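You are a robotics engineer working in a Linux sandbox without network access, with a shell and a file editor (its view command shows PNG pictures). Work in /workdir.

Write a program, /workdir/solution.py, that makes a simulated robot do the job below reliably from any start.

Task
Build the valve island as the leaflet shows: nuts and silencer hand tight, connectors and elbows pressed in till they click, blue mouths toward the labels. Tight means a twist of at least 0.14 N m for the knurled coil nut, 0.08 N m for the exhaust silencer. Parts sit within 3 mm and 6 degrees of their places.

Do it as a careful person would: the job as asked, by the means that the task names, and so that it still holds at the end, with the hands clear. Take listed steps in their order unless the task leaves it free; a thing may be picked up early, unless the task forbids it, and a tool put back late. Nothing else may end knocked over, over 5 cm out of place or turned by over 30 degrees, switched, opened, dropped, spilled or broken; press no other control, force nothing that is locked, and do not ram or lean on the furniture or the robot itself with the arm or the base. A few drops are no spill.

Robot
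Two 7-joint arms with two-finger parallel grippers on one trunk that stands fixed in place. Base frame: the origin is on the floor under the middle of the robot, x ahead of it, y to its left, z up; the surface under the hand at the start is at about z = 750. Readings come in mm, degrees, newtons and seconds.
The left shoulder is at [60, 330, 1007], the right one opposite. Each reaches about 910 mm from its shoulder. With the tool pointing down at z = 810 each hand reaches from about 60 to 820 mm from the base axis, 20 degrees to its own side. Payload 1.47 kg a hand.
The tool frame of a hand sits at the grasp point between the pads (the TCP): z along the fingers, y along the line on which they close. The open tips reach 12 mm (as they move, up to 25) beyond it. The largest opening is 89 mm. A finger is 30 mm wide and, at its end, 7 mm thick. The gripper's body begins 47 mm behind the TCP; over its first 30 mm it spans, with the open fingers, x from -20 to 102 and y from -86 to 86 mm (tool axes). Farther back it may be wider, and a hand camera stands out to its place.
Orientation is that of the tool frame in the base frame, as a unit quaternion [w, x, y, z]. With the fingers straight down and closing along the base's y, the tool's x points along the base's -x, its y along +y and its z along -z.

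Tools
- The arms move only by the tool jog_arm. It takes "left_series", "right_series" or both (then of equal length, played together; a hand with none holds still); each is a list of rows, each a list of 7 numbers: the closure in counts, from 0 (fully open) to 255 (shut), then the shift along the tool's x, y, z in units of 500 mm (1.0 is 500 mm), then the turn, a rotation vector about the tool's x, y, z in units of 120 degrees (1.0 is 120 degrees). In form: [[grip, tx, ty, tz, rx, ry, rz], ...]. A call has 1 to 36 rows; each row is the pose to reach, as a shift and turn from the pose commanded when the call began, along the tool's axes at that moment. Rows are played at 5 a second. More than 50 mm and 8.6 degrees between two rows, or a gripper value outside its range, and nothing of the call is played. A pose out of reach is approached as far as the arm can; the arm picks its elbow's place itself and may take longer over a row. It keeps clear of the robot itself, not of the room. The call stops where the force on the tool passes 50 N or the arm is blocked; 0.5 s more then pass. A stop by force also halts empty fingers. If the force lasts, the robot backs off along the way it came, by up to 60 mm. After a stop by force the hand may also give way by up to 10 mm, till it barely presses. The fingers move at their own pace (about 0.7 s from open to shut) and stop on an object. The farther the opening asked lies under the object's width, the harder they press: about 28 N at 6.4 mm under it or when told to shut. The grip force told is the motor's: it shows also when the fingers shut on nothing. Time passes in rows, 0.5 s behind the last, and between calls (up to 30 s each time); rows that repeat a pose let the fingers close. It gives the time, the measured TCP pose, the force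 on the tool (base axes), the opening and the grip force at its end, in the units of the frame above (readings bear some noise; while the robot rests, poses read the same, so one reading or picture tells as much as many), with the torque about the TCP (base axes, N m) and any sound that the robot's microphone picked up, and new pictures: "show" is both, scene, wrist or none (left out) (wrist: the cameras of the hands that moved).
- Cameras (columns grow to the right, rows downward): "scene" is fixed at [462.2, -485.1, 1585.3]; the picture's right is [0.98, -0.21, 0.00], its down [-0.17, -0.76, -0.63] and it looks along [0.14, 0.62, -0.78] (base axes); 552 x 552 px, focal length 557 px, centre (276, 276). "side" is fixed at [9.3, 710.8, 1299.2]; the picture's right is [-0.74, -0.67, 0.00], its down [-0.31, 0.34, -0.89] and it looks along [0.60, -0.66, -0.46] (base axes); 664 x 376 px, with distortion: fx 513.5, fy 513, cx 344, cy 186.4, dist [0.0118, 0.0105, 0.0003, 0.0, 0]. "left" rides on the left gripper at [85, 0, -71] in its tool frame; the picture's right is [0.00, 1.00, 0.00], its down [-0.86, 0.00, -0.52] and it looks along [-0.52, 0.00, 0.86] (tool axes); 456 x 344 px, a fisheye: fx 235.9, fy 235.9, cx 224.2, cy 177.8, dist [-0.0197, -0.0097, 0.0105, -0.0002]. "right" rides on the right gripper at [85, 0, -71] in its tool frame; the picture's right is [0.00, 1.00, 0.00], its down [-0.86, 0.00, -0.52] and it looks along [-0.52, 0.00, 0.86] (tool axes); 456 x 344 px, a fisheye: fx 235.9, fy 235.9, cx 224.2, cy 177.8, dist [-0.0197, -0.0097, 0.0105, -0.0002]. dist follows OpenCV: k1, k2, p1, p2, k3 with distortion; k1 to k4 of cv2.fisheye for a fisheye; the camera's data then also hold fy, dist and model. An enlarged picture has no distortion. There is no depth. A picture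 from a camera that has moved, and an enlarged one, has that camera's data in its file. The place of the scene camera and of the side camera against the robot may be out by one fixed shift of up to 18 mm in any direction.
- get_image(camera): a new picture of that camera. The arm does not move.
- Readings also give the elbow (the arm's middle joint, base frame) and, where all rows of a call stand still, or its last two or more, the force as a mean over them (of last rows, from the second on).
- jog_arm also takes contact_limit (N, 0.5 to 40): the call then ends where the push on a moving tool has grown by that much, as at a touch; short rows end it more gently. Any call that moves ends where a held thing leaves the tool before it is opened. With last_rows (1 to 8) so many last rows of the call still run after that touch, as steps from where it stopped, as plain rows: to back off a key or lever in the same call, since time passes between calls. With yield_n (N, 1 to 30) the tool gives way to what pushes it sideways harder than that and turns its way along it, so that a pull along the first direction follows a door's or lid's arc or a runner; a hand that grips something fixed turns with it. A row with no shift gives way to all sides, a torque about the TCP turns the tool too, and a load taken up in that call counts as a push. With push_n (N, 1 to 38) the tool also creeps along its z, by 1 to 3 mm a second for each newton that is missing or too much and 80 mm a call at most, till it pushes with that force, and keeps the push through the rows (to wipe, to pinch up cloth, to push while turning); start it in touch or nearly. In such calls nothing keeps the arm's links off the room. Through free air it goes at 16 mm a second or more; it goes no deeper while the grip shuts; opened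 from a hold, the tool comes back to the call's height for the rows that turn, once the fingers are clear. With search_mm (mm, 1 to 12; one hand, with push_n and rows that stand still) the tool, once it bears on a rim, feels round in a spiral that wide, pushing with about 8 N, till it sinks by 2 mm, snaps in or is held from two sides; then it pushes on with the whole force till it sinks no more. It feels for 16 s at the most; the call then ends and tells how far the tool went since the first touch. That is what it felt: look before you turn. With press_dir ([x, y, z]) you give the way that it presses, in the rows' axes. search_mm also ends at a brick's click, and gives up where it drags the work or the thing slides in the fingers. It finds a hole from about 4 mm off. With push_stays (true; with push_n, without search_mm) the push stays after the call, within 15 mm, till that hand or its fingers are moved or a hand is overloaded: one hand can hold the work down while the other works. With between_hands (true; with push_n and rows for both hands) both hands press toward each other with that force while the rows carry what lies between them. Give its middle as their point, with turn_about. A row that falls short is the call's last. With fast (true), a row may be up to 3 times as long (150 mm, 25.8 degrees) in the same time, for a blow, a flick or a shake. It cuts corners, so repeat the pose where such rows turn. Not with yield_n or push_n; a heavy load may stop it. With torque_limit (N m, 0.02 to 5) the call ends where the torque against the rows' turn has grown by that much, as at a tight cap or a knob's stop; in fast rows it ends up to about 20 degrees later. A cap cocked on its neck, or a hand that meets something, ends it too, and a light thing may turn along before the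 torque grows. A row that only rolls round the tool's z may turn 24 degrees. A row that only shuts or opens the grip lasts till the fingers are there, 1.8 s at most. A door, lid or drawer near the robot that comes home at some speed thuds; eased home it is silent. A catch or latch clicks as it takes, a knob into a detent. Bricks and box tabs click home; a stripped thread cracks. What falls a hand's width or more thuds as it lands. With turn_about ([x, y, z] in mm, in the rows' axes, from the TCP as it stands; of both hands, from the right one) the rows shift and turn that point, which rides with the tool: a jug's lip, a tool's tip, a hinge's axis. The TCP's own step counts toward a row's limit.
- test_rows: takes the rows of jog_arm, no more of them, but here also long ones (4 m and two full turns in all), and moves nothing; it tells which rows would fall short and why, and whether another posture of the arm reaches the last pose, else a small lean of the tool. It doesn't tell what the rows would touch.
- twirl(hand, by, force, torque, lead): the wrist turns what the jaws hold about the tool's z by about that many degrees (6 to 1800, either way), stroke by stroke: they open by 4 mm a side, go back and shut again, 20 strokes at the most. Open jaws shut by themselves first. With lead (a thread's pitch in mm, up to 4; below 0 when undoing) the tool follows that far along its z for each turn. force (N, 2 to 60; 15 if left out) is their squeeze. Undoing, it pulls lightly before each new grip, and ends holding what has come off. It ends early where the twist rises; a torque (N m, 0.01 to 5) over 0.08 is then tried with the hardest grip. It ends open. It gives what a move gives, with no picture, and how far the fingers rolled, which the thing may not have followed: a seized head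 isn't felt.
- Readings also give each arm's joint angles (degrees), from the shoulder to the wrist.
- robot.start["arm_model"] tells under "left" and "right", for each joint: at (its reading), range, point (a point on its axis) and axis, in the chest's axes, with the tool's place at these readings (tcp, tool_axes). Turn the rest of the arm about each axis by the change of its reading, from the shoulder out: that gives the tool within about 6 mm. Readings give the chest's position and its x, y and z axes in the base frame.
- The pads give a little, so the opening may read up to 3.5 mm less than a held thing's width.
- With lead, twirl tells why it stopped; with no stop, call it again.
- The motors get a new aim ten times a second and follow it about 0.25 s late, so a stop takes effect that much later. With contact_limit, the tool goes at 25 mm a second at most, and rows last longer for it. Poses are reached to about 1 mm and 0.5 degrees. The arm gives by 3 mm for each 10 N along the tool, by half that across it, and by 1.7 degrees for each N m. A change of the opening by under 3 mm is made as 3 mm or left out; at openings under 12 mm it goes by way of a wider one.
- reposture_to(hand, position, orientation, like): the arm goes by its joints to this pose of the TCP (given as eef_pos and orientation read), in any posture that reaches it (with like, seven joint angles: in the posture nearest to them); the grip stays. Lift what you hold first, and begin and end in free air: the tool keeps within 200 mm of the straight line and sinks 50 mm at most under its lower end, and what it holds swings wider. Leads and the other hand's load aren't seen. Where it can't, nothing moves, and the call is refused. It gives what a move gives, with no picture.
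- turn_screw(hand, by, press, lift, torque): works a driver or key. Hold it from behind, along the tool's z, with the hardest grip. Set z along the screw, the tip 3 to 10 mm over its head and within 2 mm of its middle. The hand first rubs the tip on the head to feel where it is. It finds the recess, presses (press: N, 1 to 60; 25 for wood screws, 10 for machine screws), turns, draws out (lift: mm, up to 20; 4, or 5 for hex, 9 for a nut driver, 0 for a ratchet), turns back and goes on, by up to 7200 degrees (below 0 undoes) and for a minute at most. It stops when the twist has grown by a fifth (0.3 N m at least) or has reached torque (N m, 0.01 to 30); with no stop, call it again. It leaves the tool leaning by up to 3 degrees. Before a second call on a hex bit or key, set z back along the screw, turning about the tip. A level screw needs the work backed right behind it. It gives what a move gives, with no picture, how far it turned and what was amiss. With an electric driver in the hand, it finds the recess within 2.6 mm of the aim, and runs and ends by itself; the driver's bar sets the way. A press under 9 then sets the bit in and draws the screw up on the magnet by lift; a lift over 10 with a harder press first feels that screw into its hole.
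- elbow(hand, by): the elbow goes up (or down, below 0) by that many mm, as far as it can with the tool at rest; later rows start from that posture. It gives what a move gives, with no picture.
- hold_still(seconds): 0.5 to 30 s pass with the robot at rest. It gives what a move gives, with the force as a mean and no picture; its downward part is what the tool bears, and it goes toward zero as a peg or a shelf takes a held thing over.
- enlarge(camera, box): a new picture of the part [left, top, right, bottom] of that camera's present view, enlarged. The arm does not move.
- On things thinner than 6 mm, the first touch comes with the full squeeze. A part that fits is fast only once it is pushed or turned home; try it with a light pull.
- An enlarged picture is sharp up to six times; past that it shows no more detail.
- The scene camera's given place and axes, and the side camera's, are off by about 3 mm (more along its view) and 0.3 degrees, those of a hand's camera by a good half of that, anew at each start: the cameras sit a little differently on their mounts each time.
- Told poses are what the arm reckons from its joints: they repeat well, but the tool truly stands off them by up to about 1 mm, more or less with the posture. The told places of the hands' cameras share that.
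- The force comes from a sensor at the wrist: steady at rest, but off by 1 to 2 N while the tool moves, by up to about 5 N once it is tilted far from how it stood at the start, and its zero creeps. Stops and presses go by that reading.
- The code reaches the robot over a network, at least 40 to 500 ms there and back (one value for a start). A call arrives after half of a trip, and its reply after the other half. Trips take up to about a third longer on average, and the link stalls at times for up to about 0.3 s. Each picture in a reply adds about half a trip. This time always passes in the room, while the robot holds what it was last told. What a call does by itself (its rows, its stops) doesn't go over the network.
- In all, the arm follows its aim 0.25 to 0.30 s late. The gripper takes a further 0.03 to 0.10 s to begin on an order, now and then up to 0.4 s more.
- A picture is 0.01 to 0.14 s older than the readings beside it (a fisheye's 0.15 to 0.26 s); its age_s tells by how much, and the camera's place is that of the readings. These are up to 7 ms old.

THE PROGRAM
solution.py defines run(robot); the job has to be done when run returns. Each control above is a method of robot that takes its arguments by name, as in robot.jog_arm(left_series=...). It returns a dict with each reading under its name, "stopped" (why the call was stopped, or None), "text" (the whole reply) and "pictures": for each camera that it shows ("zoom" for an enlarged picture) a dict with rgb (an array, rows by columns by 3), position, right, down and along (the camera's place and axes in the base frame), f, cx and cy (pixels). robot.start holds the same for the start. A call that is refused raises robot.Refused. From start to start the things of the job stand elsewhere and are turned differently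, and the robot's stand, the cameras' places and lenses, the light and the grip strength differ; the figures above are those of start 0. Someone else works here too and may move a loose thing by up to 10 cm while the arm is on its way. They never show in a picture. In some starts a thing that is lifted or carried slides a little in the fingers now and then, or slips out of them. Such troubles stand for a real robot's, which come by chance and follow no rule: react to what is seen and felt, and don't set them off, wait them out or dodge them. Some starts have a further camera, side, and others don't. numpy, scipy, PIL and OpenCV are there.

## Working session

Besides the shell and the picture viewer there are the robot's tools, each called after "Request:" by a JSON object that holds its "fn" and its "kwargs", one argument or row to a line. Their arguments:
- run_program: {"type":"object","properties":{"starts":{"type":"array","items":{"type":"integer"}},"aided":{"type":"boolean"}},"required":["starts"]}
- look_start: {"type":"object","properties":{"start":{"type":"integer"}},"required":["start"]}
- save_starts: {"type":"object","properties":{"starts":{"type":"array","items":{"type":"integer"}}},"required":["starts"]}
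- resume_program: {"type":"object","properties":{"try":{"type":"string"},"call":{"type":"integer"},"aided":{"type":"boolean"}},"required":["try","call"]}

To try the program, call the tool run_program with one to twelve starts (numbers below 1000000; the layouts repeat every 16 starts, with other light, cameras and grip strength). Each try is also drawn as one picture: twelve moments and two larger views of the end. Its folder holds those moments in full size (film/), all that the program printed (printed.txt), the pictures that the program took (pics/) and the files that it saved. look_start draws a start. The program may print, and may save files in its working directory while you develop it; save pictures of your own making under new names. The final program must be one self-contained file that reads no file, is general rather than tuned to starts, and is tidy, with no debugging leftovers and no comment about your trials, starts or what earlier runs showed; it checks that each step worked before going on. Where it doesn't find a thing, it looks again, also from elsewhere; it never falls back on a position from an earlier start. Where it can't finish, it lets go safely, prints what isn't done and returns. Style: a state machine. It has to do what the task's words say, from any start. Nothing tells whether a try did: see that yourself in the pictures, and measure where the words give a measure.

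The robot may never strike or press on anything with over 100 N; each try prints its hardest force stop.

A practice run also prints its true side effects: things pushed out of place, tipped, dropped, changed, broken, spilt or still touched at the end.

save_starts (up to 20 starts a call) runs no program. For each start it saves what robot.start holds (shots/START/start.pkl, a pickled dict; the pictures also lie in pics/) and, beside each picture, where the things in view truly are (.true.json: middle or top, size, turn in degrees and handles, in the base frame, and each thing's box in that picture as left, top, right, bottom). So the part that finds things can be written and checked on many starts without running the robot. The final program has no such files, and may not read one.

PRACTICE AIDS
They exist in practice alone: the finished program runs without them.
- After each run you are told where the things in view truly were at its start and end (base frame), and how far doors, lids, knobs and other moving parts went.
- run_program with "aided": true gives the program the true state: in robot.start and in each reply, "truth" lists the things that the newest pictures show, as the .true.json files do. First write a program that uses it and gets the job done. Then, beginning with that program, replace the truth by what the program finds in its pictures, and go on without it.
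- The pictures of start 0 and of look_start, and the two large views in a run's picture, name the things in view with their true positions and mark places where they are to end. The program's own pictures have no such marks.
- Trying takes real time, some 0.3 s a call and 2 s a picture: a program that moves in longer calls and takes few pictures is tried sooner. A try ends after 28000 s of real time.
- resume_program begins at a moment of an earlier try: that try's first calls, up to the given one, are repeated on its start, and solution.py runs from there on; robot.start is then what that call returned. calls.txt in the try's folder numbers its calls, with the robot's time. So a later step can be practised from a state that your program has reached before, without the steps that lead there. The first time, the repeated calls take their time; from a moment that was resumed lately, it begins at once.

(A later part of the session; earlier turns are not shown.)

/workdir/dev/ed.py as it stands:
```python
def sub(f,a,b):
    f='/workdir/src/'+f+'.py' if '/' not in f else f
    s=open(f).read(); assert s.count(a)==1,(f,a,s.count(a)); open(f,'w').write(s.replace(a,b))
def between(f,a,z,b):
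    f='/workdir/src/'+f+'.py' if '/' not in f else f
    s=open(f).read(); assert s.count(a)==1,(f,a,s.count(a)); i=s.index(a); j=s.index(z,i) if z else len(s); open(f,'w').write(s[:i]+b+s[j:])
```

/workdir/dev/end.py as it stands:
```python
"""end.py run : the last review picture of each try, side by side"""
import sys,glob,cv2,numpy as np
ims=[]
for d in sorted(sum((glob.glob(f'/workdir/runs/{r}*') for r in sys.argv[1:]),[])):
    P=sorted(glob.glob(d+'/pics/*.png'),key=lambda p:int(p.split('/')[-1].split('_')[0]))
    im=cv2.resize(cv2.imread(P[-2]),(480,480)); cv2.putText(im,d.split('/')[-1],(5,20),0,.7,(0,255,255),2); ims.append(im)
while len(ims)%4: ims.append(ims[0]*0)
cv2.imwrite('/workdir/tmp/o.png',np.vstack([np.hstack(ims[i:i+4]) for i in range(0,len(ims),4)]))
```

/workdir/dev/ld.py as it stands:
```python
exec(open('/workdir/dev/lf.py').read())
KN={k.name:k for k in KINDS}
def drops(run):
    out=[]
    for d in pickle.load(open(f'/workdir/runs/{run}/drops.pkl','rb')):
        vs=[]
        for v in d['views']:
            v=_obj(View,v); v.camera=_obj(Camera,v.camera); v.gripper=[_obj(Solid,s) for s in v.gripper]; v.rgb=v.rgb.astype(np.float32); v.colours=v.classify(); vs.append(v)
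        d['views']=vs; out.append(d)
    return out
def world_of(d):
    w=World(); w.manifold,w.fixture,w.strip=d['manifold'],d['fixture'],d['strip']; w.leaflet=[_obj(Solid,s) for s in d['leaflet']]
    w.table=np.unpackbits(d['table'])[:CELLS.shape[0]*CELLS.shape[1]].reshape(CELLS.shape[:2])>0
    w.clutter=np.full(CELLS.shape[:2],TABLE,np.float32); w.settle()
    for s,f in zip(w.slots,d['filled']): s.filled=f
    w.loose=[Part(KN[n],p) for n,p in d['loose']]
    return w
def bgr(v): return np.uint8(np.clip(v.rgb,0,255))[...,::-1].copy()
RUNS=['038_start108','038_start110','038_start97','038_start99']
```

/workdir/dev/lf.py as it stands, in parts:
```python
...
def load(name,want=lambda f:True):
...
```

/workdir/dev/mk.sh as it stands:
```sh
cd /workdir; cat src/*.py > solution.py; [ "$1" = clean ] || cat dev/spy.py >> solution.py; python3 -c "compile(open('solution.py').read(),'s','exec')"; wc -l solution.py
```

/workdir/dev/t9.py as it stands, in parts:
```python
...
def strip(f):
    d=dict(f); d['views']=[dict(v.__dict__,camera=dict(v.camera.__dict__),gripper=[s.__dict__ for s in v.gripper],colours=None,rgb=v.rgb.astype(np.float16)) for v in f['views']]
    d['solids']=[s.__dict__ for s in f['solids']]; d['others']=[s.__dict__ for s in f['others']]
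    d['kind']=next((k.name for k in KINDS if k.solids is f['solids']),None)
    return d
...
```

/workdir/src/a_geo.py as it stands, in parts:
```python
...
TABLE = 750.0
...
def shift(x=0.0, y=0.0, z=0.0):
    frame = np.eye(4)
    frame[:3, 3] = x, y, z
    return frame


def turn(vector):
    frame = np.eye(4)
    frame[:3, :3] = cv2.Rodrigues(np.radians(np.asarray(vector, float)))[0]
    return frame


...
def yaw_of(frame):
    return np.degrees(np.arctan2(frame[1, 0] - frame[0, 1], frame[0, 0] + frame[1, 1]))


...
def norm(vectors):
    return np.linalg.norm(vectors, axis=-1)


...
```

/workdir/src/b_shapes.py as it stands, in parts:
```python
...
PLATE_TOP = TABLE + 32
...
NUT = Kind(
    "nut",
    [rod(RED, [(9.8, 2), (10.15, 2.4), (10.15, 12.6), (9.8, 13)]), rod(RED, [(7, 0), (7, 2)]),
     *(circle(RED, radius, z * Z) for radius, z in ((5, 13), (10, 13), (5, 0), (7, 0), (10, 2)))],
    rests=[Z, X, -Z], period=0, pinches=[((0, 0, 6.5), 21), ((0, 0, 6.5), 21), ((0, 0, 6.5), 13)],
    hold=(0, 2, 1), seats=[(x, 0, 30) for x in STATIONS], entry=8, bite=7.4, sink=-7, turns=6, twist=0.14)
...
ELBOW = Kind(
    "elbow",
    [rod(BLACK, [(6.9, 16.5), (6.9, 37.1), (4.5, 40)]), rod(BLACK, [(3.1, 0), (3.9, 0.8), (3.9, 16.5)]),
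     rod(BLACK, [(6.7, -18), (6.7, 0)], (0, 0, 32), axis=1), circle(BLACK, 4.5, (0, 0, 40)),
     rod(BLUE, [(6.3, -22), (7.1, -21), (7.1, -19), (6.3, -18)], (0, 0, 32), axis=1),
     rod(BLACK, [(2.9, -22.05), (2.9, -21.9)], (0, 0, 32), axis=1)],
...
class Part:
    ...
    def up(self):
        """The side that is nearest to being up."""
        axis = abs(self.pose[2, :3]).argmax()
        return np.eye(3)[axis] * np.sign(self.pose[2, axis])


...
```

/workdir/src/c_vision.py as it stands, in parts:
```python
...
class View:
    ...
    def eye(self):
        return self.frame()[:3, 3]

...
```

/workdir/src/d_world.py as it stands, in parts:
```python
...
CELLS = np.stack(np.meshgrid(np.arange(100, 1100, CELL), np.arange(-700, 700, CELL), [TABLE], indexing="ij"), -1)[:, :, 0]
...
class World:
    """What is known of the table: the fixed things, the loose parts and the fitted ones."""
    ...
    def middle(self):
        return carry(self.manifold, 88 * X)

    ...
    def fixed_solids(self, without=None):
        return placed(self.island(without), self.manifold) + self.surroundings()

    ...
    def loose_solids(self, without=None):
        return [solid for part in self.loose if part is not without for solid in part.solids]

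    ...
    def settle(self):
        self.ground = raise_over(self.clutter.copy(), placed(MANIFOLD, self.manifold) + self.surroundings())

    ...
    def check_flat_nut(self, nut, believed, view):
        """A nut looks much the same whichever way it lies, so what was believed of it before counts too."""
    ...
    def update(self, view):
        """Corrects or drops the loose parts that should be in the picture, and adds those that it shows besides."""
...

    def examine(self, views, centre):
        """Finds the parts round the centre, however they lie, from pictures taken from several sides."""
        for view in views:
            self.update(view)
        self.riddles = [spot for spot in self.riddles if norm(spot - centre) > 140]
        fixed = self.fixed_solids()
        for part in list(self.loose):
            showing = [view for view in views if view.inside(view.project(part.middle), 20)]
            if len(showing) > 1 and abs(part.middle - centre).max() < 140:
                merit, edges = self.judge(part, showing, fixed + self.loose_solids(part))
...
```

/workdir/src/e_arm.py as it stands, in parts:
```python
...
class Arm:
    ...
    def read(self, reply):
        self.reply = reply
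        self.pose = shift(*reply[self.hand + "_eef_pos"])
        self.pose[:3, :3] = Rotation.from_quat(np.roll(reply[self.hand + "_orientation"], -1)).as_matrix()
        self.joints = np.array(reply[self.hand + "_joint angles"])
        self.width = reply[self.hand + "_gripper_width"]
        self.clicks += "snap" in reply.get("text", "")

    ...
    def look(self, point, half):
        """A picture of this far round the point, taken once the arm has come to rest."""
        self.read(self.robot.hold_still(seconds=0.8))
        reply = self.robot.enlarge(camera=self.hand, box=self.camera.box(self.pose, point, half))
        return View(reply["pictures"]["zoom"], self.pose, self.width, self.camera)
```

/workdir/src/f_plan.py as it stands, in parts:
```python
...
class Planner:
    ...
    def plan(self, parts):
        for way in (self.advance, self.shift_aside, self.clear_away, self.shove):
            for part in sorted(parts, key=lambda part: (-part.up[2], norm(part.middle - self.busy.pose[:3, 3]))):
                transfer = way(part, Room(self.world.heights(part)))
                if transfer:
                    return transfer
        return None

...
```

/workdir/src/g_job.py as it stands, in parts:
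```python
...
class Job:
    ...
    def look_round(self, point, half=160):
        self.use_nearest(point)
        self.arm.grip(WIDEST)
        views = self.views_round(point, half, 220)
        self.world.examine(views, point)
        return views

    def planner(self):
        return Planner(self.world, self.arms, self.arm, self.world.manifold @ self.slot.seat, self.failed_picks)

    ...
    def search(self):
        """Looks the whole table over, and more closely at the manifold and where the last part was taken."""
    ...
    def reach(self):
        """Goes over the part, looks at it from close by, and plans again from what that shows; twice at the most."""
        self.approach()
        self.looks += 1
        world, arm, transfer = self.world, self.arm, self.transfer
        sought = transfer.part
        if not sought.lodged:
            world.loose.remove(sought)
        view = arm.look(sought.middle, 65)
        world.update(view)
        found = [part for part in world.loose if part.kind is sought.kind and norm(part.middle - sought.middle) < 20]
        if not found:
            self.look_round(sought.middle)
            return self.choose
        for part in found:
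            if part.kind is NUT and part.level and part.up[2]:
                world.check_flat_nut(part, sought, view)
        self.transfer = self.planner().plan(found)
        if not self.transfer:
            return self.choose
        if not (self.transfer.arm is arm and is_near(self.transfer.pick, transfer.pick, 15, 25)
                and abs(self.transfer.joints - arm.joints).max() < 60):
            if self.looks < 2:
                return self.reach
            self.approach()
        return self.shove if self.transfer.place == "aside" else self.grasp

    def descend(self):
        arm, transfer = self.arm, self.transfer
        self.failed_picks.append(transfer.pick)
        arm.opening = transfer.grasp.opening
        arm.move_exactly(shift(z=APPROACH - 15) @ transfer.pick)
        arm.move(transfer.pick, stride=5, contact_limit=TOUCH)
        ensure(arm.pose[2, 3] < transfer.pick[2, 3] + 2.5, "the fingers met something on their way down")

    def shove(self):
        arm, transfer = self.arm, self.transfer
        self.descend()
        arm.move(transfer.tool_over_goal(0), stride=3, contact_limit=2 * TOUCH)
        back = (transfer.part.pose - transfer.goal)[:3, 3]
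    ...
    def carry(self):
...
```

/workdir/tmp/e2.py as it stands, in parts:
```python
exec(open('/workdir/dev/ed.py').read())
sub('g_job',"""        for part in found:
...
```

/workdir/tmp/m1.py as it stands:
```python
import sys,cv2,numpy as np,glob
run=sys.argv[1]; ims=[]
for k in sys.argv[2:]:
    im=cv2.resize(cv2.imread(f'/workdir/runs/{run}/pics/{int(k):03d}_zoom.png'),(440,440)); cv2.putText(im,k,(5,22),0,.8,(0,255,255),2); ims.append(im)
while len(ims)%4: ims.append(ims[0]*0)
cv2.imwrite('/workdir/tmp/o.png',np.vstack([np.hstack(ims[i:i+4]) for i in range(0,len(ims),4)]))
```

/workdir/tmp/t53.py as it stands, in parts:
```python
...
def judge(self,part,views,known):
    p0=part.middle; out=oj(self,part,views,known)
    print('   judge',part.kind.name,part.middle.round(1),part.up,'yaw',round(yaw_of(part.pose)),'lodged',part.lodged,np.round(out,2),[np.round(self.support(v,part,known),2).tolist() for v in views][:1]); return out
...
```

```bash
cd /workdir; cat > tmp/e3.py <<'E'
exec(open('/workdir/dev/ed.py').read())
sub('g_job',"""        world, arm, transfer = self.world, self.arm, self.transfer
        sought = transfer.part
        if not sought.lodged:
            world.loose.remove(sought)
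        view = arm.look(sought.middle, 65)
        world.update(view)
        found = [part for part in world.loose if part.kind is sought.kind and norm(part.middle - sought.middle) < 20]
        if not found:
            self.look_round(sought.middle)
            return self.choose
        for part in found:
            if part.kind is NUT and part.level and part.up[2]:
                world.check_flat_nut(part, sought, view)
        self.transfer = self.planner().plan(found)
        if not self.transfer:
            return self.choose
""","""        arm, transfer = self.arm, self.transfer
        place = transfer.part.middle
        found = self.world.find_again(transfer.part, arm.look(place, 65))
        if not found:
            self.failed_picks.append(transfer.pick)
            self.look_round(place)
            return self.choose
        self.transfer = self.planner().plan(found)
        if not self.transfer:
            return self.choose
""")
sub('d_world',"""    def examine(self, views, centre):
""",'''    def find_again(self, sought, view):
        """The parts of its kind that a close picture shows at its place; its outline will do where it mirrors the strip."""
        if not sought.lodged:
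            self.loose.remove(sought)
        self.update(view)
        found = [part for part in self.loose if part.kind is sought.kind and norm(part.middle - sought.middle) < 20]
        if not (found or sought.lodged) and self.judge(sought, [view], self.fixed_solids() + self.loose_solids())[1] > 0.5:
            self.loose.append(sought)
            return [sought]
        for part in found:
            if part.kind is NUT and part.level and part.up[2]:
                self.check_flat_nut(part, sought, view)
        return found

    def examine(self, views, centre):
''')
E
python3 tmp/e3.py
cat > tmp/t54.py <<'E'
exec(open('/workdir/tmp/t52.py').read().split("if __name__")[0])
w=World(); w.fixture=w.manifold=shift(562,62,PLATE_TOP)@turn(-90*Z); w.strip=pickle.load(open('/workdir/tmp/strip183.pkl','rb'))
w.table=(CELLS[...,0]>260)&(CELLS[...,0]<780); w.clutter=np.full(CELLS.shape[:2],TABLE,np.float32); w.settle()
for s in w.slots[:-1]: s.filled=True
P=shift(*carry(w.strip,42*X)[:2],756)@turn(-170*Z)
for n in (1186,1202,1217,1232,1247,1263,1278,1293,1308,1324,1339,1354,1369,1385,1400,1415,1430,1445,1461,1476,1491,1506,1521,1120):
    v=view(n,22); out=[]
    for D in (np.eye(4),shift(1.5,-1.5)@turn(6*Z),shift(0,42)):
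        S=Part(ELBOW,P@D); w.loose=[S]
        f=w.find_again(S,v); e=w.judge(Part(ELBOW,P@D),[v],w.fixed_solids())[1]
        out.append(([(p.middle[:2].round(1).tolist(),round(yaw_of(p.pose))) for p in f],round(e,2)))
    print(n,out)
E
python3 tmp/t54.py
```

```text
1186 [([([678.5, -126.1], -170)], 0.64), ([([678.5, -126.1], -170)], 0.64), ([], 0.04)]
1202 [([([678.6, -126.0], -170)], 0.62), ([([678.6, -126.0], -170)], 0.61), ([], 0.03)]
1217 [([([678.6, -126.1], -170)], 0.61), ([([678.6, -126.1], -170)], 0.61), ([], 0.03)]
1232 [([([678.6, -126.4], -170)], 0.6), ([([678.6, -126.3], -169)], 0.6), ([], 0.03)]
1247 [([([678.7, -126.1], -170)], 0.6), ([([678.7, -126.1], -170)], 0.6), ([], 0.03)]
1263 [([([678.7, -126.0], -170)], 0.62), ([([678.7, -126.0], -170)], 0.63), ([], 0.05)]
1278 [([([678.5, -126.0], -170)], 0.63), ([([678.5, -126.0], -170)], 0.62), ([], 0.02)]
1293 [([([678.5, -126.2], -170)], 0.62), ([([678.5, -126.2], -170)], 0.62), ([], 0.03)]
1308 [([([678.6, -126.1], -170)], 0.64), ([([678.6, -126.1], -170)], 0.64), ([], 0.03)]
1324 [([([678.7, -126.3], -170)], 0.62), ([([678.7, -126.3], -170)], 0.63), ([], 0.03)]
1339 [([([678.6, -126.3], -170)], 0.6), ([([678.6, -126.3], -170)], 0.61), ([], 0.04)]
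1354 [([([678.7, -126.5], -170)], 0.61), ([([678.7, -126.5], -170)], 0.62), ([], 0.04)]
1369 [([([678.7, -126.3], -170)], 0.61), ([([678.7, -126.3], -170)], 0.61), ([], 0.04)]
1385 [([([678.6, -126.1], -170)], 0.62), ([([678.6, -126.1], -170)], 0.62), ([], 0.02)]
1400 [([([678.5, -126.0], -170)], 0.63), ([([678.4, -126.0], -170)], 0.63), ([], 0.02)]
1415 [([([678.5, -126.1], -170)], 0.62), ([([678.5, -126.1], -170)], 0.63), ([], 0.03)]
1430 [([([678.7, -126.1], -170)], 0.63), ([([678.7, -126.1], -170)], 0.62), ([], 0.03)]
1445 [([([678.6, -126.3], -170)], 0.63), ([([678.6, -126.3], -170)], 0.63), ([], 0.03)]
1461 [([([678.7, -126.4], -170)], 0.63), ([([678.7, -126.4], -170)], 0.63), ([], 0.03)]
1476 [([([678.9, -125.9], -170)], 0.62), ([([678.9, -125.9], -170)], 0.62), ([], 0.04)]
1491 [([([678.5, -126.0], -170)], 0.65), ([([678.5, -126.0], -170)], 0.65), ([], 0.03)]
1506 [([([678.4, -126.2], -170)], 0.62), ([([678.4, -126.2], -170)], 0.63), ([], 0.02)]
1521 [([([678.4, -126.1], -169)], 0.62), ([([678.4, -126.1], -169)], 0.61), ([], 0.03)]
1120 [([([678.8, -124.7], -167)], 0.74), ([([678.8, -124.7], -167)], 0.74), ([], 0.21)]
```

```bash
cd /workdir; sh dev/mk.sh clean; awk 'length>124' solution.py | wc -l; cp solution.py tmp/solution_049.py; cat > tmp/t55.py <<'E'
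import ast,builtins
src=open('/workdir/solution.py').read(); t=ast.parse(src)
import symtable
top={s.get_name() for s in symtable.symtable(src,'s','exec').get_symbols() if s.is_assigned() or s.is_imported() or s.is_namespace()}
def walk(tb):
    for s in tb.get_symbols():
        if s.is_global() and s.is_referenced() and s.get_name() not in top and not hasattr(builtins,s.get_name()): print('undefined',s.get_name(),tb.get_name())
        if tb.get_type()=='function' and s.is_local() and not s.is_referenced() and not s.is_parameter() and s.get_name()!='_' and not any(s.get_name() in [x.get_name() for x in c.get_symbols()] for c in tb.get_children()): print('unused',s.get_name(),tb.get_name())
    for c in tb.get_children(): walk(c)
walk(symtable.symtable(src,'s','exec'))
E
python3 tmp/t55.py; grep -n "def reach" -A22 solution.py; python3 dev/end.py 048
```

```text
1971 solution.py
0
unused inward block
unused angle rod
unused back placed
unused patch skin
unused corrected misses
unused floor likely_parts
unused toward shows_collar
unused floor identify
unused favour identify
unused best identify
unused amount update
unused colours examine
unused colour examine
unused closure play
unused tool shifting_grasps
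unused penalty shifting_grasps
unused whole_room shove
unused drop to_rest
unused spot to_table
unused ahead scan
unused over views_round
1663:    def reach(self):
1664-        """Goes over the part, looks at it from close by, and plans again from what that shows; twice at the most."""
1665-        self.approach()
1666-        self.looks += 1
1667-        arm, transfer = self.arm, self.transfer
1668-        place = transfer.part.middle
1669-        found = self.world.find_again(transfer.part, arm.look(place, 65))
1670-        if not found:
1671-            self.failed_picks.append(transfer.pick)
1672-            self.look_round(place)
1673-            return self.choose
1674-        self.transfer = self.planner().plan(found)
1675-        if not self.transfer:
1676-            return self.choose
1677-        if not (self.transfer.arm is arm and is_near(self.transfer.pick, transfer.pick, 15, 25)
1678-                and abs(self.transfer.joints - arm.joints).max() < 60):
1679-            if self.looks < 2:
1680-                return self.reach
1681-            self.approach()
1682-        return self.shove if self.transfer.place == "aside" else self.grasp
1683-
1684-    def descend(self):
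1685-        arm, transfer = self.arm, self.transfer
```

View /workdir/tmp/o.png

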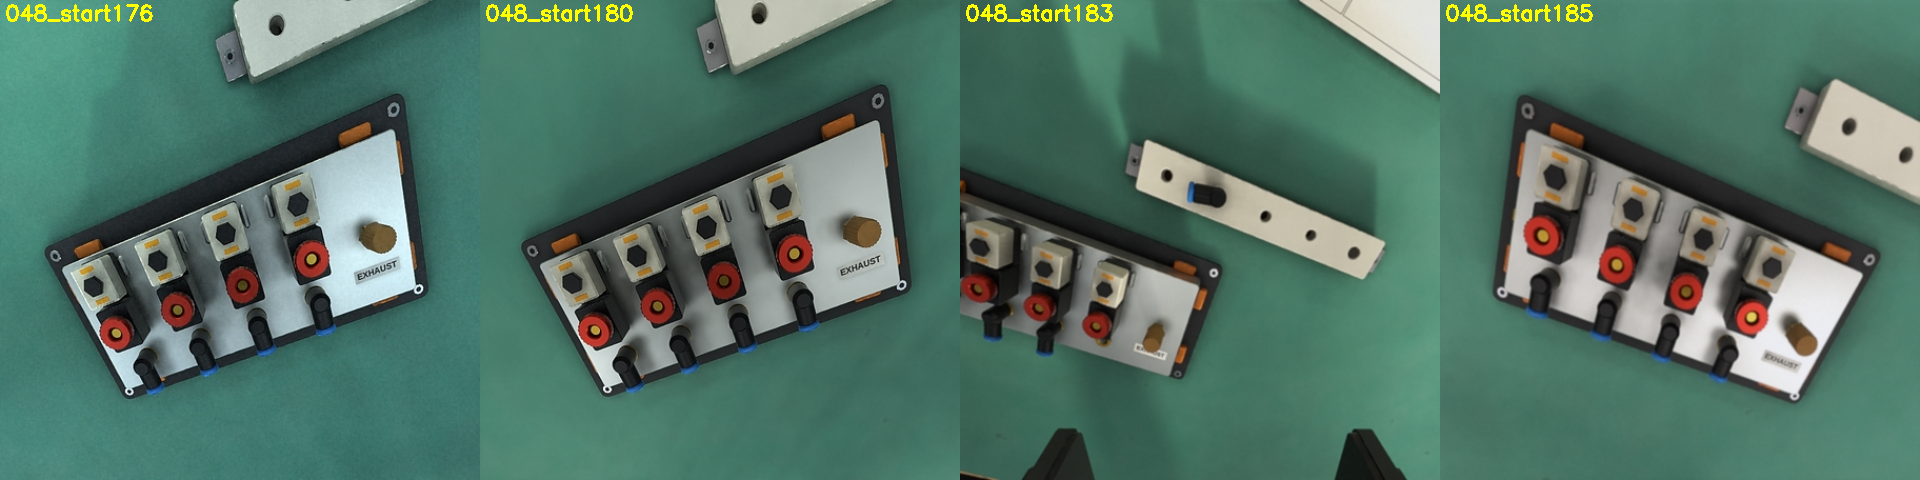

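Request:
{"fn": "run_program", "kwargs": {
  "starts": [186,188,199,177]
}}

```text
start 186: the program ran to its end; ended at 1801 s after 912 calls; force stops 0; side effects: none; picture: runs/049_start186/film.png
truly, at the start (base frame, mm): valve coil middle [369.0, 92.0, 765.0], turned -103.0 degrees; valve coil middle [608.0, 240.0, 765.0], turned 74.0 degrees; valve coil middle [392.0, -21.0, 765.0], turned 170.0 degrees; valve coil middle [300.0, 156.0, 765.0], turned 65.0 degrees; knurled coil nut middle [435.0, 64.0, 756.0], turned -63.0 degrees; knurled coil nut middle [455.0, -44.0, 756.0], turned 32.0 degrees; knurled coil nut middle [652.0, 183.0, 756.0], turned -169.0 degrees; knurled coil nut middle [687.0, 112.0, 756.0], turned -25.0 degrees; coil connector middle [499.0, -189.0, 761.0], turned -135.0 degrees; coil connector middle [400.0, -173.0, 761.0], turned 118.0 degrees; coil connector middle [750.0, -63.0, 761.0], turned 86.0 degrees; coil connector middle [599.0, -343.0, 761.0], turned -96.0 degrees; air elbow middle [743.0, 44.0, 757.0], turned 170.0 degrees; air elbow middle [473.0, -269.0, 757.0], turned 84.0 degrees; air elbow middle [461.0, -124.0, 757.0], turned -149.0 degrees; air elbow middle [643.0, -184.0, 757.0], turned 164.0 degrees
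truly, at the end (base frame, mm): valve coil middle [578.0, -28.0, 797.0], turned -90.0 degrees; valve coil middle [578.0, 17.0, 797.0], turned -90.0 degrees; valve coil middle [578.0, 62.0, 797.0], turned -90.0 degrees; valve coil middle [577.0, -73.0, 797.0], turned -90.0 degrees; knurled coil nut middle [562.0, 17.0, 818.0], turned -76.0 degrees; knurled coil nut middle [563.0, 62.0, 818.0], turned 101.0 degrees; knurled coil nut middle [562.0, -73.0, 818.0], turned 159.0 degrees; knurled coil nut middle [562.0, -28.0, 818.0], turned 97.0 degrees; coil connector middle [593.0, -73.0, 807.0], turned 90.0 degrees; coil connector middle [594.0, 62.0, 807.0], turned -90.0 degrees; coil connector middle [594.0, -28.0, 808.0], turned -90.0 degrees; coil connector middle [594.0, 17.0, 807.0], turned 90.0 degrees; air elbow middle [523.0, 62.0, 789.0], turned -90.0 degrees; air elbow middle [523.0, -73.0, 789.0], turned -90.0 degrees; air elbow middle [523.0, 17.0, 789.0], turned -90.0 degrees; air elbow middle [523.0, -28.0, 789.0], turned -90.0 degrees
The valve island is built.

start 188: the program ran to its end; ended at 1811 s after 873 calls; force stops 0; side effects: none; picture: runs/049_start188/film.png
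truly, at the start (base frame, mm): valve coil middle [710.0, 409.0, 765.0], turned -143.0 degrees; valve coil middle [429.0, 375.0, 765.0], turned -26.0 degrees; valve coil middle [575.0, 330.0, 765.0], turned 102.0 degrees; valve coil middle [421.0, 126.0, 765.0], turned 130.0 degrees; knurled coil nut middle [721.0, 135.0, 756.0], turned -154.0 degrees; knurled coil nut middle [511.0, -21.0, 756.0], turned -72.0 degrees; knurled coil nut middle [769.0, 245.0, 756.0], turned -119.0 degrees; knurled coil nut middle [736.0, 335.0, 756.0], turned -94.0 degrees; coil connector middle [641.0, -71.0, 761.0], turned 47.0 degrees; coil connector middle [618.0, -204.0, 761.0], turned 120.0 degrees; coil connector middle [538.0, -87.0, 761.0], turned 53.0 degrees; coil connector middle [430.0, 25.0, 761.0], turned -176.0 degrees; air elbow middle [679.0, -137.0, 757.0], turned 32.0 degrees; air elbow middle [500.0, 85.0, 757.0], turned 61.0 degrees; air elbow middle [505.0, 247.0, 757.0], turned 72.0 degrees; air elbow middle [724.0, 10.0, 776.0], turned -46.0 degrees
truly, at the end (base frame, mm): valve coil middle [627.0, 122.0, 797.0], turned -90.0 degrees; valve coil middle [627.0, 77.0, 797.0], turned -90.0 degrees; valve coil middle [627.0, 167.0, 797.0], turned -90.0 degrees; valve coil middle [627.0, 212.0, 797.0], turned -90.0 degrees; knurled coil nut middle [612.0, 212.0, 818.0], turned -99.0 degrees; knurled coil nut middle [612.0, 77.0, 818.0], turned -49.0 degrees; knurled coil nut middle [612.0, 167.0, 818.0], turned -82.0 degrees; knurled coil nut middle [612.0, 122.0, 818.0], turned -103.0 degrees; coil connector middle [643.0, 122.0, 807.0], turned -90.0 degrees; coil connector middle [643.0, 167.0, 808.0], turned -90.0 degrees; coil connector middle [643.0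, 77.0, 807.0], turned -90.0 degrees; coil connector middle [643.0, 212.0, 807.0], turned -90.0 degrees; air elbow middle [573.0, 122.0, 789.0], turned -91.0 degrees; air elbow middle [573.0, 167.0, 789.0], turned -90.0 degrees; air elbow middle [573.0, 77.0, 789.0], turned -90.0 degrees; air elbow middle [573.0, 212.0, 789.0], turned -90.0 degrees
The valve island is built.

start 199: the program ran to its end; ended at 1593 s after 953 calls; force stops 0; side effects: none; picture: runs/049_start199/film.png
truly, at the start (base frame, mm): valve coil middle [470.0, 239.0, 765.0], turned -169.0 degrees; valve coil middle [436.0, 136.0, 765.0], turned -157.0 degrees; valve coil middle [582.0, 234.0, 765.0], turned -169.0 degrees; valve coil middle [633.0, 149.0, 765.0], turned -17.0 degrees; knurled coil nut middle [430.0, -13.0, 756.0], turned 2.0 degrees; knurled coil nut middle [758.0, 55.0, 756.0], turned 5.0 degrees; knurled coil nut middle [535.0, 282.0, 756.0], turned -152.0 degrees; knurled coil nut middle [606.0, 345.0, 756.0], turned 33.0 degrees; coil connector middle [725.0, -272.0, 761.0], turned -129.0 degrees; coil connector middle [451.0, -288.0, 761.0], turned -136.0 degrees; coil connector middle [684.0, -389.0, 761.0], turned 115.0 degrees; coil connector middle [759.0, -219.0, 761.0], turned -80.0 degrees; air elbow middle [757.0, -130.0, 757.0], turned 142.0 degrees; air elbow middle [541.0, -268.0, 757.0], turned -60.0 degrees; air elbow middle [639.0, 79.0, 759.0], turned 8.0 degrees; air elbow middle [421.0, 55.0, 757.0], turned -142.0 degrees
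truly, at the end (base frame, mm): valve coil middle [577.0, -72.0, 797.0], turned -90.0 degrees; valve coil middle [578.0, 17.0, 797.0], turned -90.0 degrees; valve coil middle [577.0, -28.0, 797.0], turned -90.0 degrees; valve coil middle [578.0, 62.0, 797.0], turned -90.0 degrees; knurled coil nut middle [562.0, 62.0, 818.0], turned 42.0 degrees; knurled coil nut middle [562.0, -73.0, 818.0], turned -40.0 degrees; knurled coil nut middle [562.0, 17.0, 818.0], turned 175.0 degrees; knurled coil nut middle [562.0, -28.0, 818.0], turned 5.0 degrees; coil connector middle [593.0, -72.0, 808.0], turned 90.0 degrees; coil connector middle [594.0, 62.0, 808.0], turned 90.0 degrees; coil connector middle [594.0, 17.0, 808.0], turned -90.0 degrees; coil connector middle [593.0, -28.0, 808.0], turned 89.0 degrees; air elbow middle [523.0, 62.0, 789.0], turned -90.0 degrees; air elbow middle [523.0, 17.0, 789.0], turned -90.0 degrees; air elbow middle [523.0, -73.0, 789.0], turned -90.0 degrees; air elbow middle [523.0, -28.0, 789.0], turned -90.0 degrees
grasp: the part isn't held as it should be
The valve island is built.

start 177: the program ran to its end; ended at 2379 s after 1402 calls; force stops 0; side effects: none; picture: runs/049_start177/film.png
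truly, at the start (base frame, mm): valve coil middle [365.0, 29.0, 765.0], turned -46.0 degrees; valve coil middle [565.0, 200.0, 765.0], turned 102.0 degrees; valve coil middle [453.0, 165.0, 765.0], turned -17.0 degrees; valve coil middle [629.0, 286.0, 765.0], turned 139.0 degrees; knurled coil nut middle [621.0, 144.0, 756.0], turned 4.0 degrees; knurled coil nut middle [690.0, 147.0, 756.0], turned 162.0 degrees; knurled coil nut middle [377.0, 333.0, 756.0], turned -139.0 degrees; knurled coil nut middle [373.0, 186.0, 756.0], turned 1.0 degrees; coil connector middle [308.0, -162.0, 761.0], turned 6.0 degrees; coil connector middle [544.0, -371.0, 761.0], turned -115.0 degrees; coil connector middle [436.0, -217.0, 761.0], turned 41.0 degrees; coil connector middle [290.0, -255.0, 761.0], turned -118.0 degrees; air elbow middle [659.0, -31.0, 757.0], turned 129.0 degrees; air elbow middle [702.0, -129.0, 757.0], turned 105.0 degrees; air elbow middle [621.0, 67.0, 757.0], turned 119.0 degrees; air elbow middle [369.0, -64.0, 757.0], turned -164.0 degrees
truly, at the end (base frame, mm): valve coil middle [527.0, 62.0, 797.0], turned -90.0 degrees; valve coil middle [527.0, -28.0, 797.0], turned -91.0 degrees; valve coil middle [527.0, 17.0, 797.0], turned -90.0 degrees; valve coil middle [527.0, -73.0, 797.0], turned -90.0 degrees; knurled coil nut middle [512.0, 62.0, 818.0], turned 25.0 degrees; knurled coil nut middle [512.0, -28.0, 818.0], turned 132.0 degrees; knurled coil nut middle [512.0, -73.0, 818.0], turned -18.0 degrees; knurled coil nut middle [512.0, 17.0, 818.0], turned 14.0 degrees; coil connector middle [543.0, 62.0, 807.0], turned 89.0 degrees; coil connector middle [543.0, 17.0, 807.0], turned 90.0 degrees; coil connector middle [543.0, -28.0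, 807.0], turned -90.0 degrees; coil connector middle [543.0, -73.0, 807.0], turned 89.0 degrees; air elbow middle [473.0, -73.0, 789.0], turned -90.0 degrees; air elbow middle [473.0, 62.0, 789.0], turned -90.0 degrees; air elbow middle [473.0, -28.0, 790.0], turned -90.0 degrees; air elbow middle [473.0, 17.0, 789.0], turned -90.0 degrees
carry: stopped in row 2 (left hand): the held thing left the tool; the commanded pose is now the measured one
carry: stopped (left hand): the held thing left the tool; the commanded pose is now the measured one
carry: stopped in row 3 (right hand): the held thing left the tool; the commanded pose is now the measured one
align: the part has slid in the fingers
align: the part has slid in the fingers
align: the part wasn't seen in the fingers
align: the part wasn't seen in the fingers
align: the part wasn't seen in the fingers
align: the part wasn't seen in the fingers
align: the part wasn't seen in the fingers
align: the part wasn't seen in the fingers
The valve island is built.
```

```bash
cd /workdir; d=runs/049_start177; python3 - <<'E'
import json,glob,re,numpy as np
d='/workdir/runs/049_start177/'
fs=sorted(glob.glob(d+'pics/*_zoom.json'),key=lambda f:int(re.search(r'(\d+)_zoom',f)[1]))
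calls=[l.split() for l in open(d+'calls.txt')]
en=[c for c in calls if c[3]=='enlarge']
print(len(fs),len(en))
out=[]
for f,c in zip(fs,en):
    p=json.load(open(f)); 
    if p['position'][2]<1010 and int(c[0])>330: out.append(f"{re.search(r'(\d+)_zoom',f)[1]}({c[0]},{float(c[1]):.0f}s):{[round(x) for x in p['position']]}")
print(' '.join(out))
E
```

```text
211 211
419(375,642s):[531, 100, 960] 423(379,646s):[662, 229, 907] 433(388,660s):[496, 57, 937] 483(436,748s):[565, 38, 961] 487(440,754s):[451, 379, 907] 555(505,843s):[396, 197, 908] 559(509,848s):[419, 166, 858] 567(517,862s):[501, 236, 935] 576(526,877s):[419, 94, 858] 586(535,891s):[499, 232, 935] 595(544,907s):[406, 243, 906] 604(553,921s):[431, -43, 937] 654(601,1015s):[451, -10, 960] 658(605,1020s):[529, -218, 857] 667(614,1034s):[629, -298, 934] 678(624,1048s):[564, -204, 937] 686(632,1058s):[425, -87, 914] 720(665,1125s):[439, -61, 938] 724(669,1132s):[427, -151, 858] 733(678,1147s):[518, -247, 934] 744(688,1163s):[576, -324, 910] 753(697,1175s):[631, 63, 923] 761(705,1193s):[631, 61, 944] 765(709,1198s):[492, -482, 857] 774(718,1214s):[518, -388, 934] 785(728,1230s):[576, -464, 910] 794(737,1244s):[631, 16, 922] 802(745,1263s):[631, 17, 944] 806(749,1269s):[489, -281, 906] 815(757,1280s):[522, -312, 897] 823(765,1293s):[586, -178, 858] 832(774,1307s):[500, -337, 935] 843(785,1325s):[588, -299, 910] 852(794,1339s):[631, -28, 923] 861(802,1355s):[632, -28, 944] 865(806,1360s):[342, -148, 866] 873(814,1372s):[420, -122, 856] 881(822,1386s):[419, -362, 858] 889(830,1400s):[498, -288, 934] 899(840,1416s):[556, -364, 911] 909(849,1430s):[630, -73, 923] 917(857,1447s):[630, -73, 944] 922(862,1456s):[584, -163, 859] 934(873,1475s):[648, -55, 934] 943(882,1492s):[713, -116, 933] 954(892,1509s):[392, 63, 922] 963(901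,1527s):[392, 62, 936] 968(906,1536s):[403, -180, 857] 977(915,1551s):[625, -176, 934] 988(926,1568s):[713, -195, 933] 999(936,1584s):[390, 17, 922] 1008(945,1605s):[390, 14, 935] 1013(950,1614s):[535, 20, 907] 1021(958,1628s):[476, 152, 898] 1030(967,1645s):[454, 140, 858] 1039(976,1660s):[632, -175, 933] 1050(986,1676s):[709, -112, 933] 1059(995,1689s):[560, -28, 922] 1067(1003,1705s):[563, -28, 936] 1072(1008,1712s):[716, 15, 906] 1080(1016,1725s):[537, -196, 896] 1089(1025,1740s):[439, -366, 857] 1157(1091,1852s):[482, -167, 907] 1176(1110,1892s):[497, -382, 909] 1185(1119,1904s):[630, -307, 905] 1189(1123,1909s):[439, -311, 916] 1197(1131,1921s):[439, -309, 927] 1201(1135,1926s):[397, -348, 858] 1210(1144,1942s):[623, -192, 933] 1217(1150,1966s):[628, -196, 928] 1221(1154,1973s):[541, -345, 851] 1229(1162,1986s):[542, -345, 858] 1238(1171,2000s):[622, -192, 934] 1242(1175,2006s):[541, -345, 850] 1250(1183,2018s):[541, -345, 858] 1259(1192,2033s):[621, -192, 933] 1263(1196,2039s):[541, -346, 851] 1271(1204,2051s):[541, -345, 858] 1281(1213,2067s):[622, -192, 934] 1285(1217,2074s):[541, -346, 850] 1293(1225,2086s):[541, -346, 858] 1302(1234,2101s):[621, -192, 934] 1306(1238,2108s):[541, -345, 850] 1314(1246,2120s):[541, -345, 858] 1323(1255,2135s):[622, -192, 934] 1327(1259,2141s):[541, -346, 851] 1335(1267,2154s):[541, -345, 858] 1344(1276,2168s):[622, -192, 934] 1348(1280,2175s):[541, -345, 851] 1357(1288,2188s):[541, -345, 857] 1366(1297,2203s):[622, -192, 933] 1376(1307,2217s):[651, -302, 933] 1390(1321,2248s):[714, -195, 927] 1398(1329,2260s):[606, -240, 878] 1407(1338,2275s):[500, -362, 857] 1423(1353,2299s):[480, -361, 857] 1432(1362,2313s):[610, -180, 934] 1443(1373,2330s):[708, -196, 933] 1452(1382,2343s):[562, -73, 922] 1460(1390,2359s):[562, -72, 936]
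```

View /workdir/runs/049_start177/film.png

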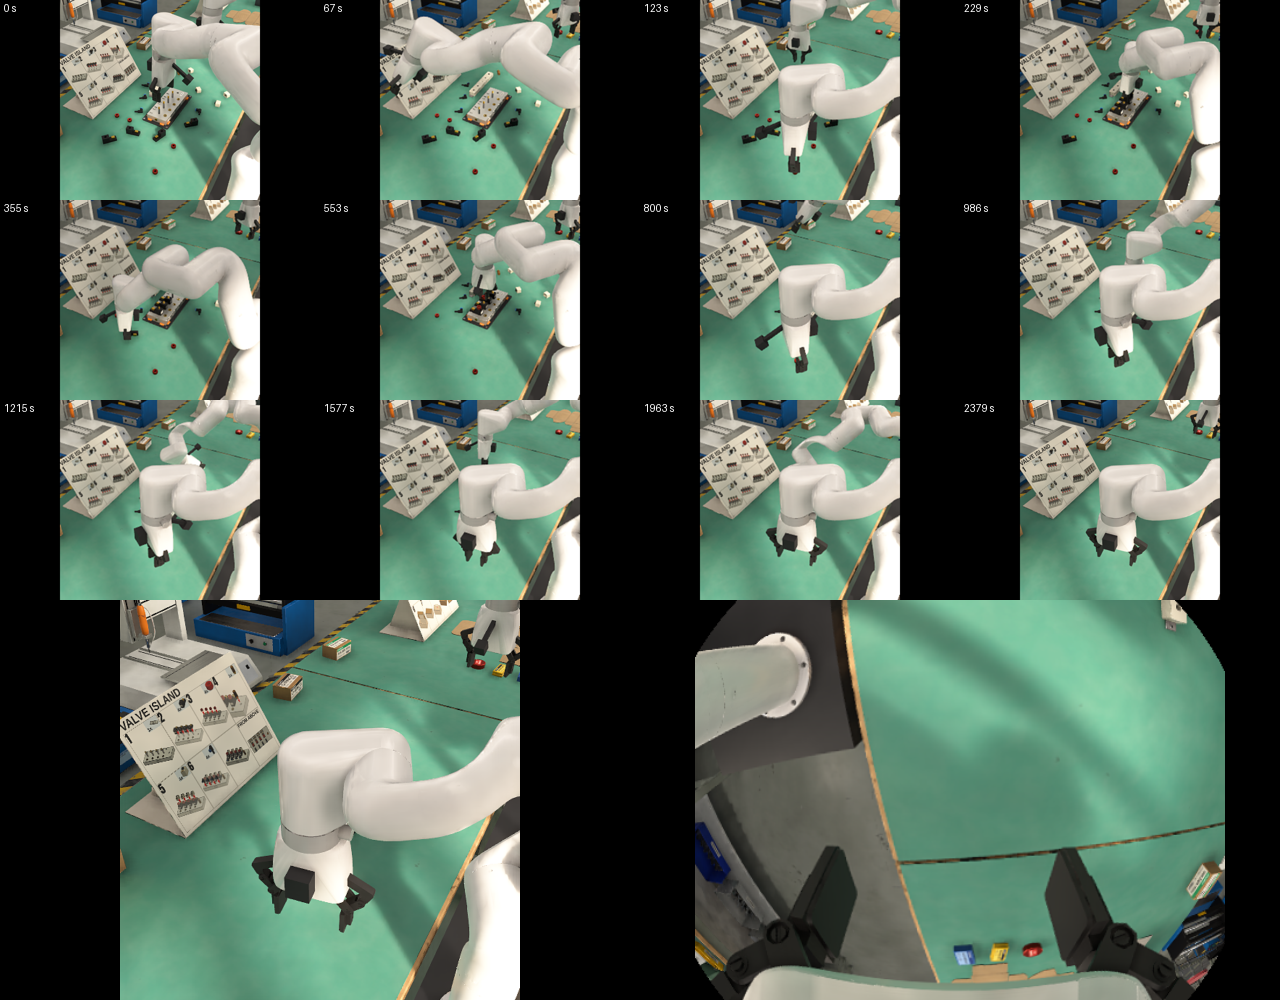

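```bash
cd /workdir; python3 tmp/m1.py 049_start177 1059 1067 1201 1210 1217 1229 1238 1259 1344 1366 1376 1432; sed -n 995,1003p runs/049_start177/calls.txt; sed -n 892,901p runs/049_start177/calls.txt;  grep -h -A8 "^press" runs/041_start147/log.txt | tail -48 | cut -c1-230 | grep -v "^inspect\|^choose\|^release"
```

```text
995 1689.0 s enlarge
996 1691.2 s jog_arm
997 1695.7 s jog_arm
998 1699.4 s jog_arm
999 1700.5 s jog_arm
1000 1701.7 s jog_arm
1001 1703.5 s jog_arm
1002 1704.9 s hold_still
1003 1705.0 s enlarge
892 1508.8 s enlarge
893 1510.5 s jog_arm
894 1513.3 s jog_arm
895 1517.4 s jog_arm
896 1521.4 s jog_arm
897 1522.4 s jog_arm
898 1523.6 s jog_arm
899 1525.5 s jog_arm
900 1526.8 s hold_still
901 1526.9 s enlarge
    #660 jog r t1126 r25 [646.9 -28.4 824.8] F[0.1, 0.4, 1.2] M0.0 w22.1/27.9 J[28, 46, -1, 73, 1, 61, 27] {'contact_limit': 28.0} stopped in row 24 (right hand): CONTACT now lies on the row's line, as heard: snap
    #661 jog r t1127 r4 [646.9 -28.4 824.8] F[-0.1, 0.3, 0.8] M0.0 w22.1/27.4 J[28, 46, -1, 73, 1, 61, 27]  
    height -0.2 off [ 0.4 -0.2]
    #662 jog r t1128 r3 [646.8 -28.2 823.8] F[0.4, 0.5, 0.5] M-0.01 w30.1/0.0 J[28, 46, -1, 73, 1, 61, 27]  
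    #663 jog r t1130 r2 [646.4 -28.3 874.2] F[0.0, 0.5, 0.5] M0.0 w30.1/0.0 J[28, 43, -1, 70, 1, 67, 27]  
    fit measure_seat #665 support 0.72 moved [-0.2 -0.4  0.1] [0.  0.  0.1]
--
press t1220 cpu73  
    #720 jog r t1225 r23 [647.4 -73.3 825.2] F[0.6, 0.8, 0.6] M0.02 w22.1/27.5 J[24, 42, -1, 81, 0, 57, 24] {'contact_limit': 28.0} stopped in row 25 (right hand): CONTACT now lies on the row's line, as heard: snap
    #721 jog r t1226 r4 [647.4 -73.2 825.2] F[-3.1, -0.7, 2.0] M0.0 w22.1/28.3 J[24, 42, -1, 81, 0, 58, 24]  
    height -0.1 off [1.1 0.5]
    #722 jog r t1228 r3 [648.7 -72.9 825. ] F[0.2, 0.9, 0.7] M0.0 w30.1/0.1 J[24, 42, -1, 80, 0, 58, 24]  
    #723 jog r t1229 r3 [648.8 -72.6 874.7] F[-0.1, 0.6, 0.7] M0.0 w30.1/0.1 J[24, 39, -1, 78, 0, 64, 24]  
    fit measure_seat #725 support 0.70 moved [ 0.4  0.3 -0.1] [0.  0.  0.2]
--
press t1311 cpu77  
    #767 jog r t1316 r19 [576.   62.1 816. ] F[-1.6, -0.5, 2.2] M0.01 w14.1/28.0 J[35, 44, 3, 79, -3, 57, -143] {'contact_limit': 28.0} stopped in row 19 (right hand): CONTACT now lies on the row's line, as heard: snap
    #768 jog r t1317 r4 [575.9  62.1 816. ] F[-1.9, -0.6, 2.6] M0.0 w14.1/27.9 J[35, 44, 3, 79, -3, 57, -143]  
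    height 0.1 off [-0.9  0. ]
    #769 jog r t1318 r4 [575.9  63.4 815.7] F[0.4, 0.5, 0.6] M0.0 w22.1/0.0 J[35, 44, 3, 78, -3, 57, -143]  
    #770 jog r t1320 r2 [575.9  63.8 865.7] F[0.0, 0.7, 0.4] M0.0 w22.1/0.1 J[35, 41, 4, 76, -3, 63, -143]  
    fit measure_seat #772 support 0.73 moved [-0.7  0.  -0.3] [0. 0. 0.]
--
press t1383 cpu81  
    #810 jog r t1388 r17 [580.4  17.4 809.4] F[-7.2, -6.4, 23.3] M0.0 w14.1/28.0 J[33, 40, 0, 87, 0, 53, 34] {'contact_limit': 28.0}  heard: snap
    #811 jog r t1389 r6 [580.4  17.3 809.5] F[0.5, 1.0, 1.7] M0.0 w14.1/27.8 J[33, 40, 0, 87, -1, 53, 34]  
    height -6.2 off [3.  0.1]
    #812 jog r t1390 r3 [580.4  17.3 809.4] F[0.6, 1.1, 0.8] M0.0 w22.1/0.2 J[33, 40, 0, 87, -1, 53, 34]  
    #813 jog r t1392 r2 [580.4  17.3 859.3] F[0.1, 1.0, 0.4] M-0.01 w22.1/0.0 J[33, 36, 0, 85, -1, 59, 34]  
    fit measure_seat #815 support 0.73 moved [ 0.3  0.1 -0.2] [0. 0. 0.]
--
press t1489 cpu85  
    #871 jog r t1493 r17 [576.8 -28.1 816.2] F[1.1, 1.6, 0.9] M-0.01 w14.1/27.6 J[27, 34, 4, 95, -3, 50, -148] {'contact_limit': 28.0} stopped in row 18 (right hand): CONTACT now lies on the row's line, as heard: snap
    #872 jog r t1494 r5 [576.8 -28.1 816.2] F[1.3, 1.1, 0.8] M0.06 w14.1/27.9 J[27, 34, 4, 95, -3, 50, -148]  
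    height 0.2 off [-0.3 -0. ]
    #873 jog r t1495 r3 [576.4 -28.3 815.8] F[0.3, 0.7, 0.2] M0.0 w21.6/0.2 J[27, 34, 4, 96, -2, 49, -148]  
    #874 jog r t1497 r2 [576.9 -28.2 866.1] F[0.2, 0.5, 0.4] M-0.01 w21.6/0.0 J[26, 30, 5, 93, -3, 56, -148]  
    fit measure_seat #876 support 0.74 moved [-0.3 -0.1 -0.4] [0. 0. 0.]
```

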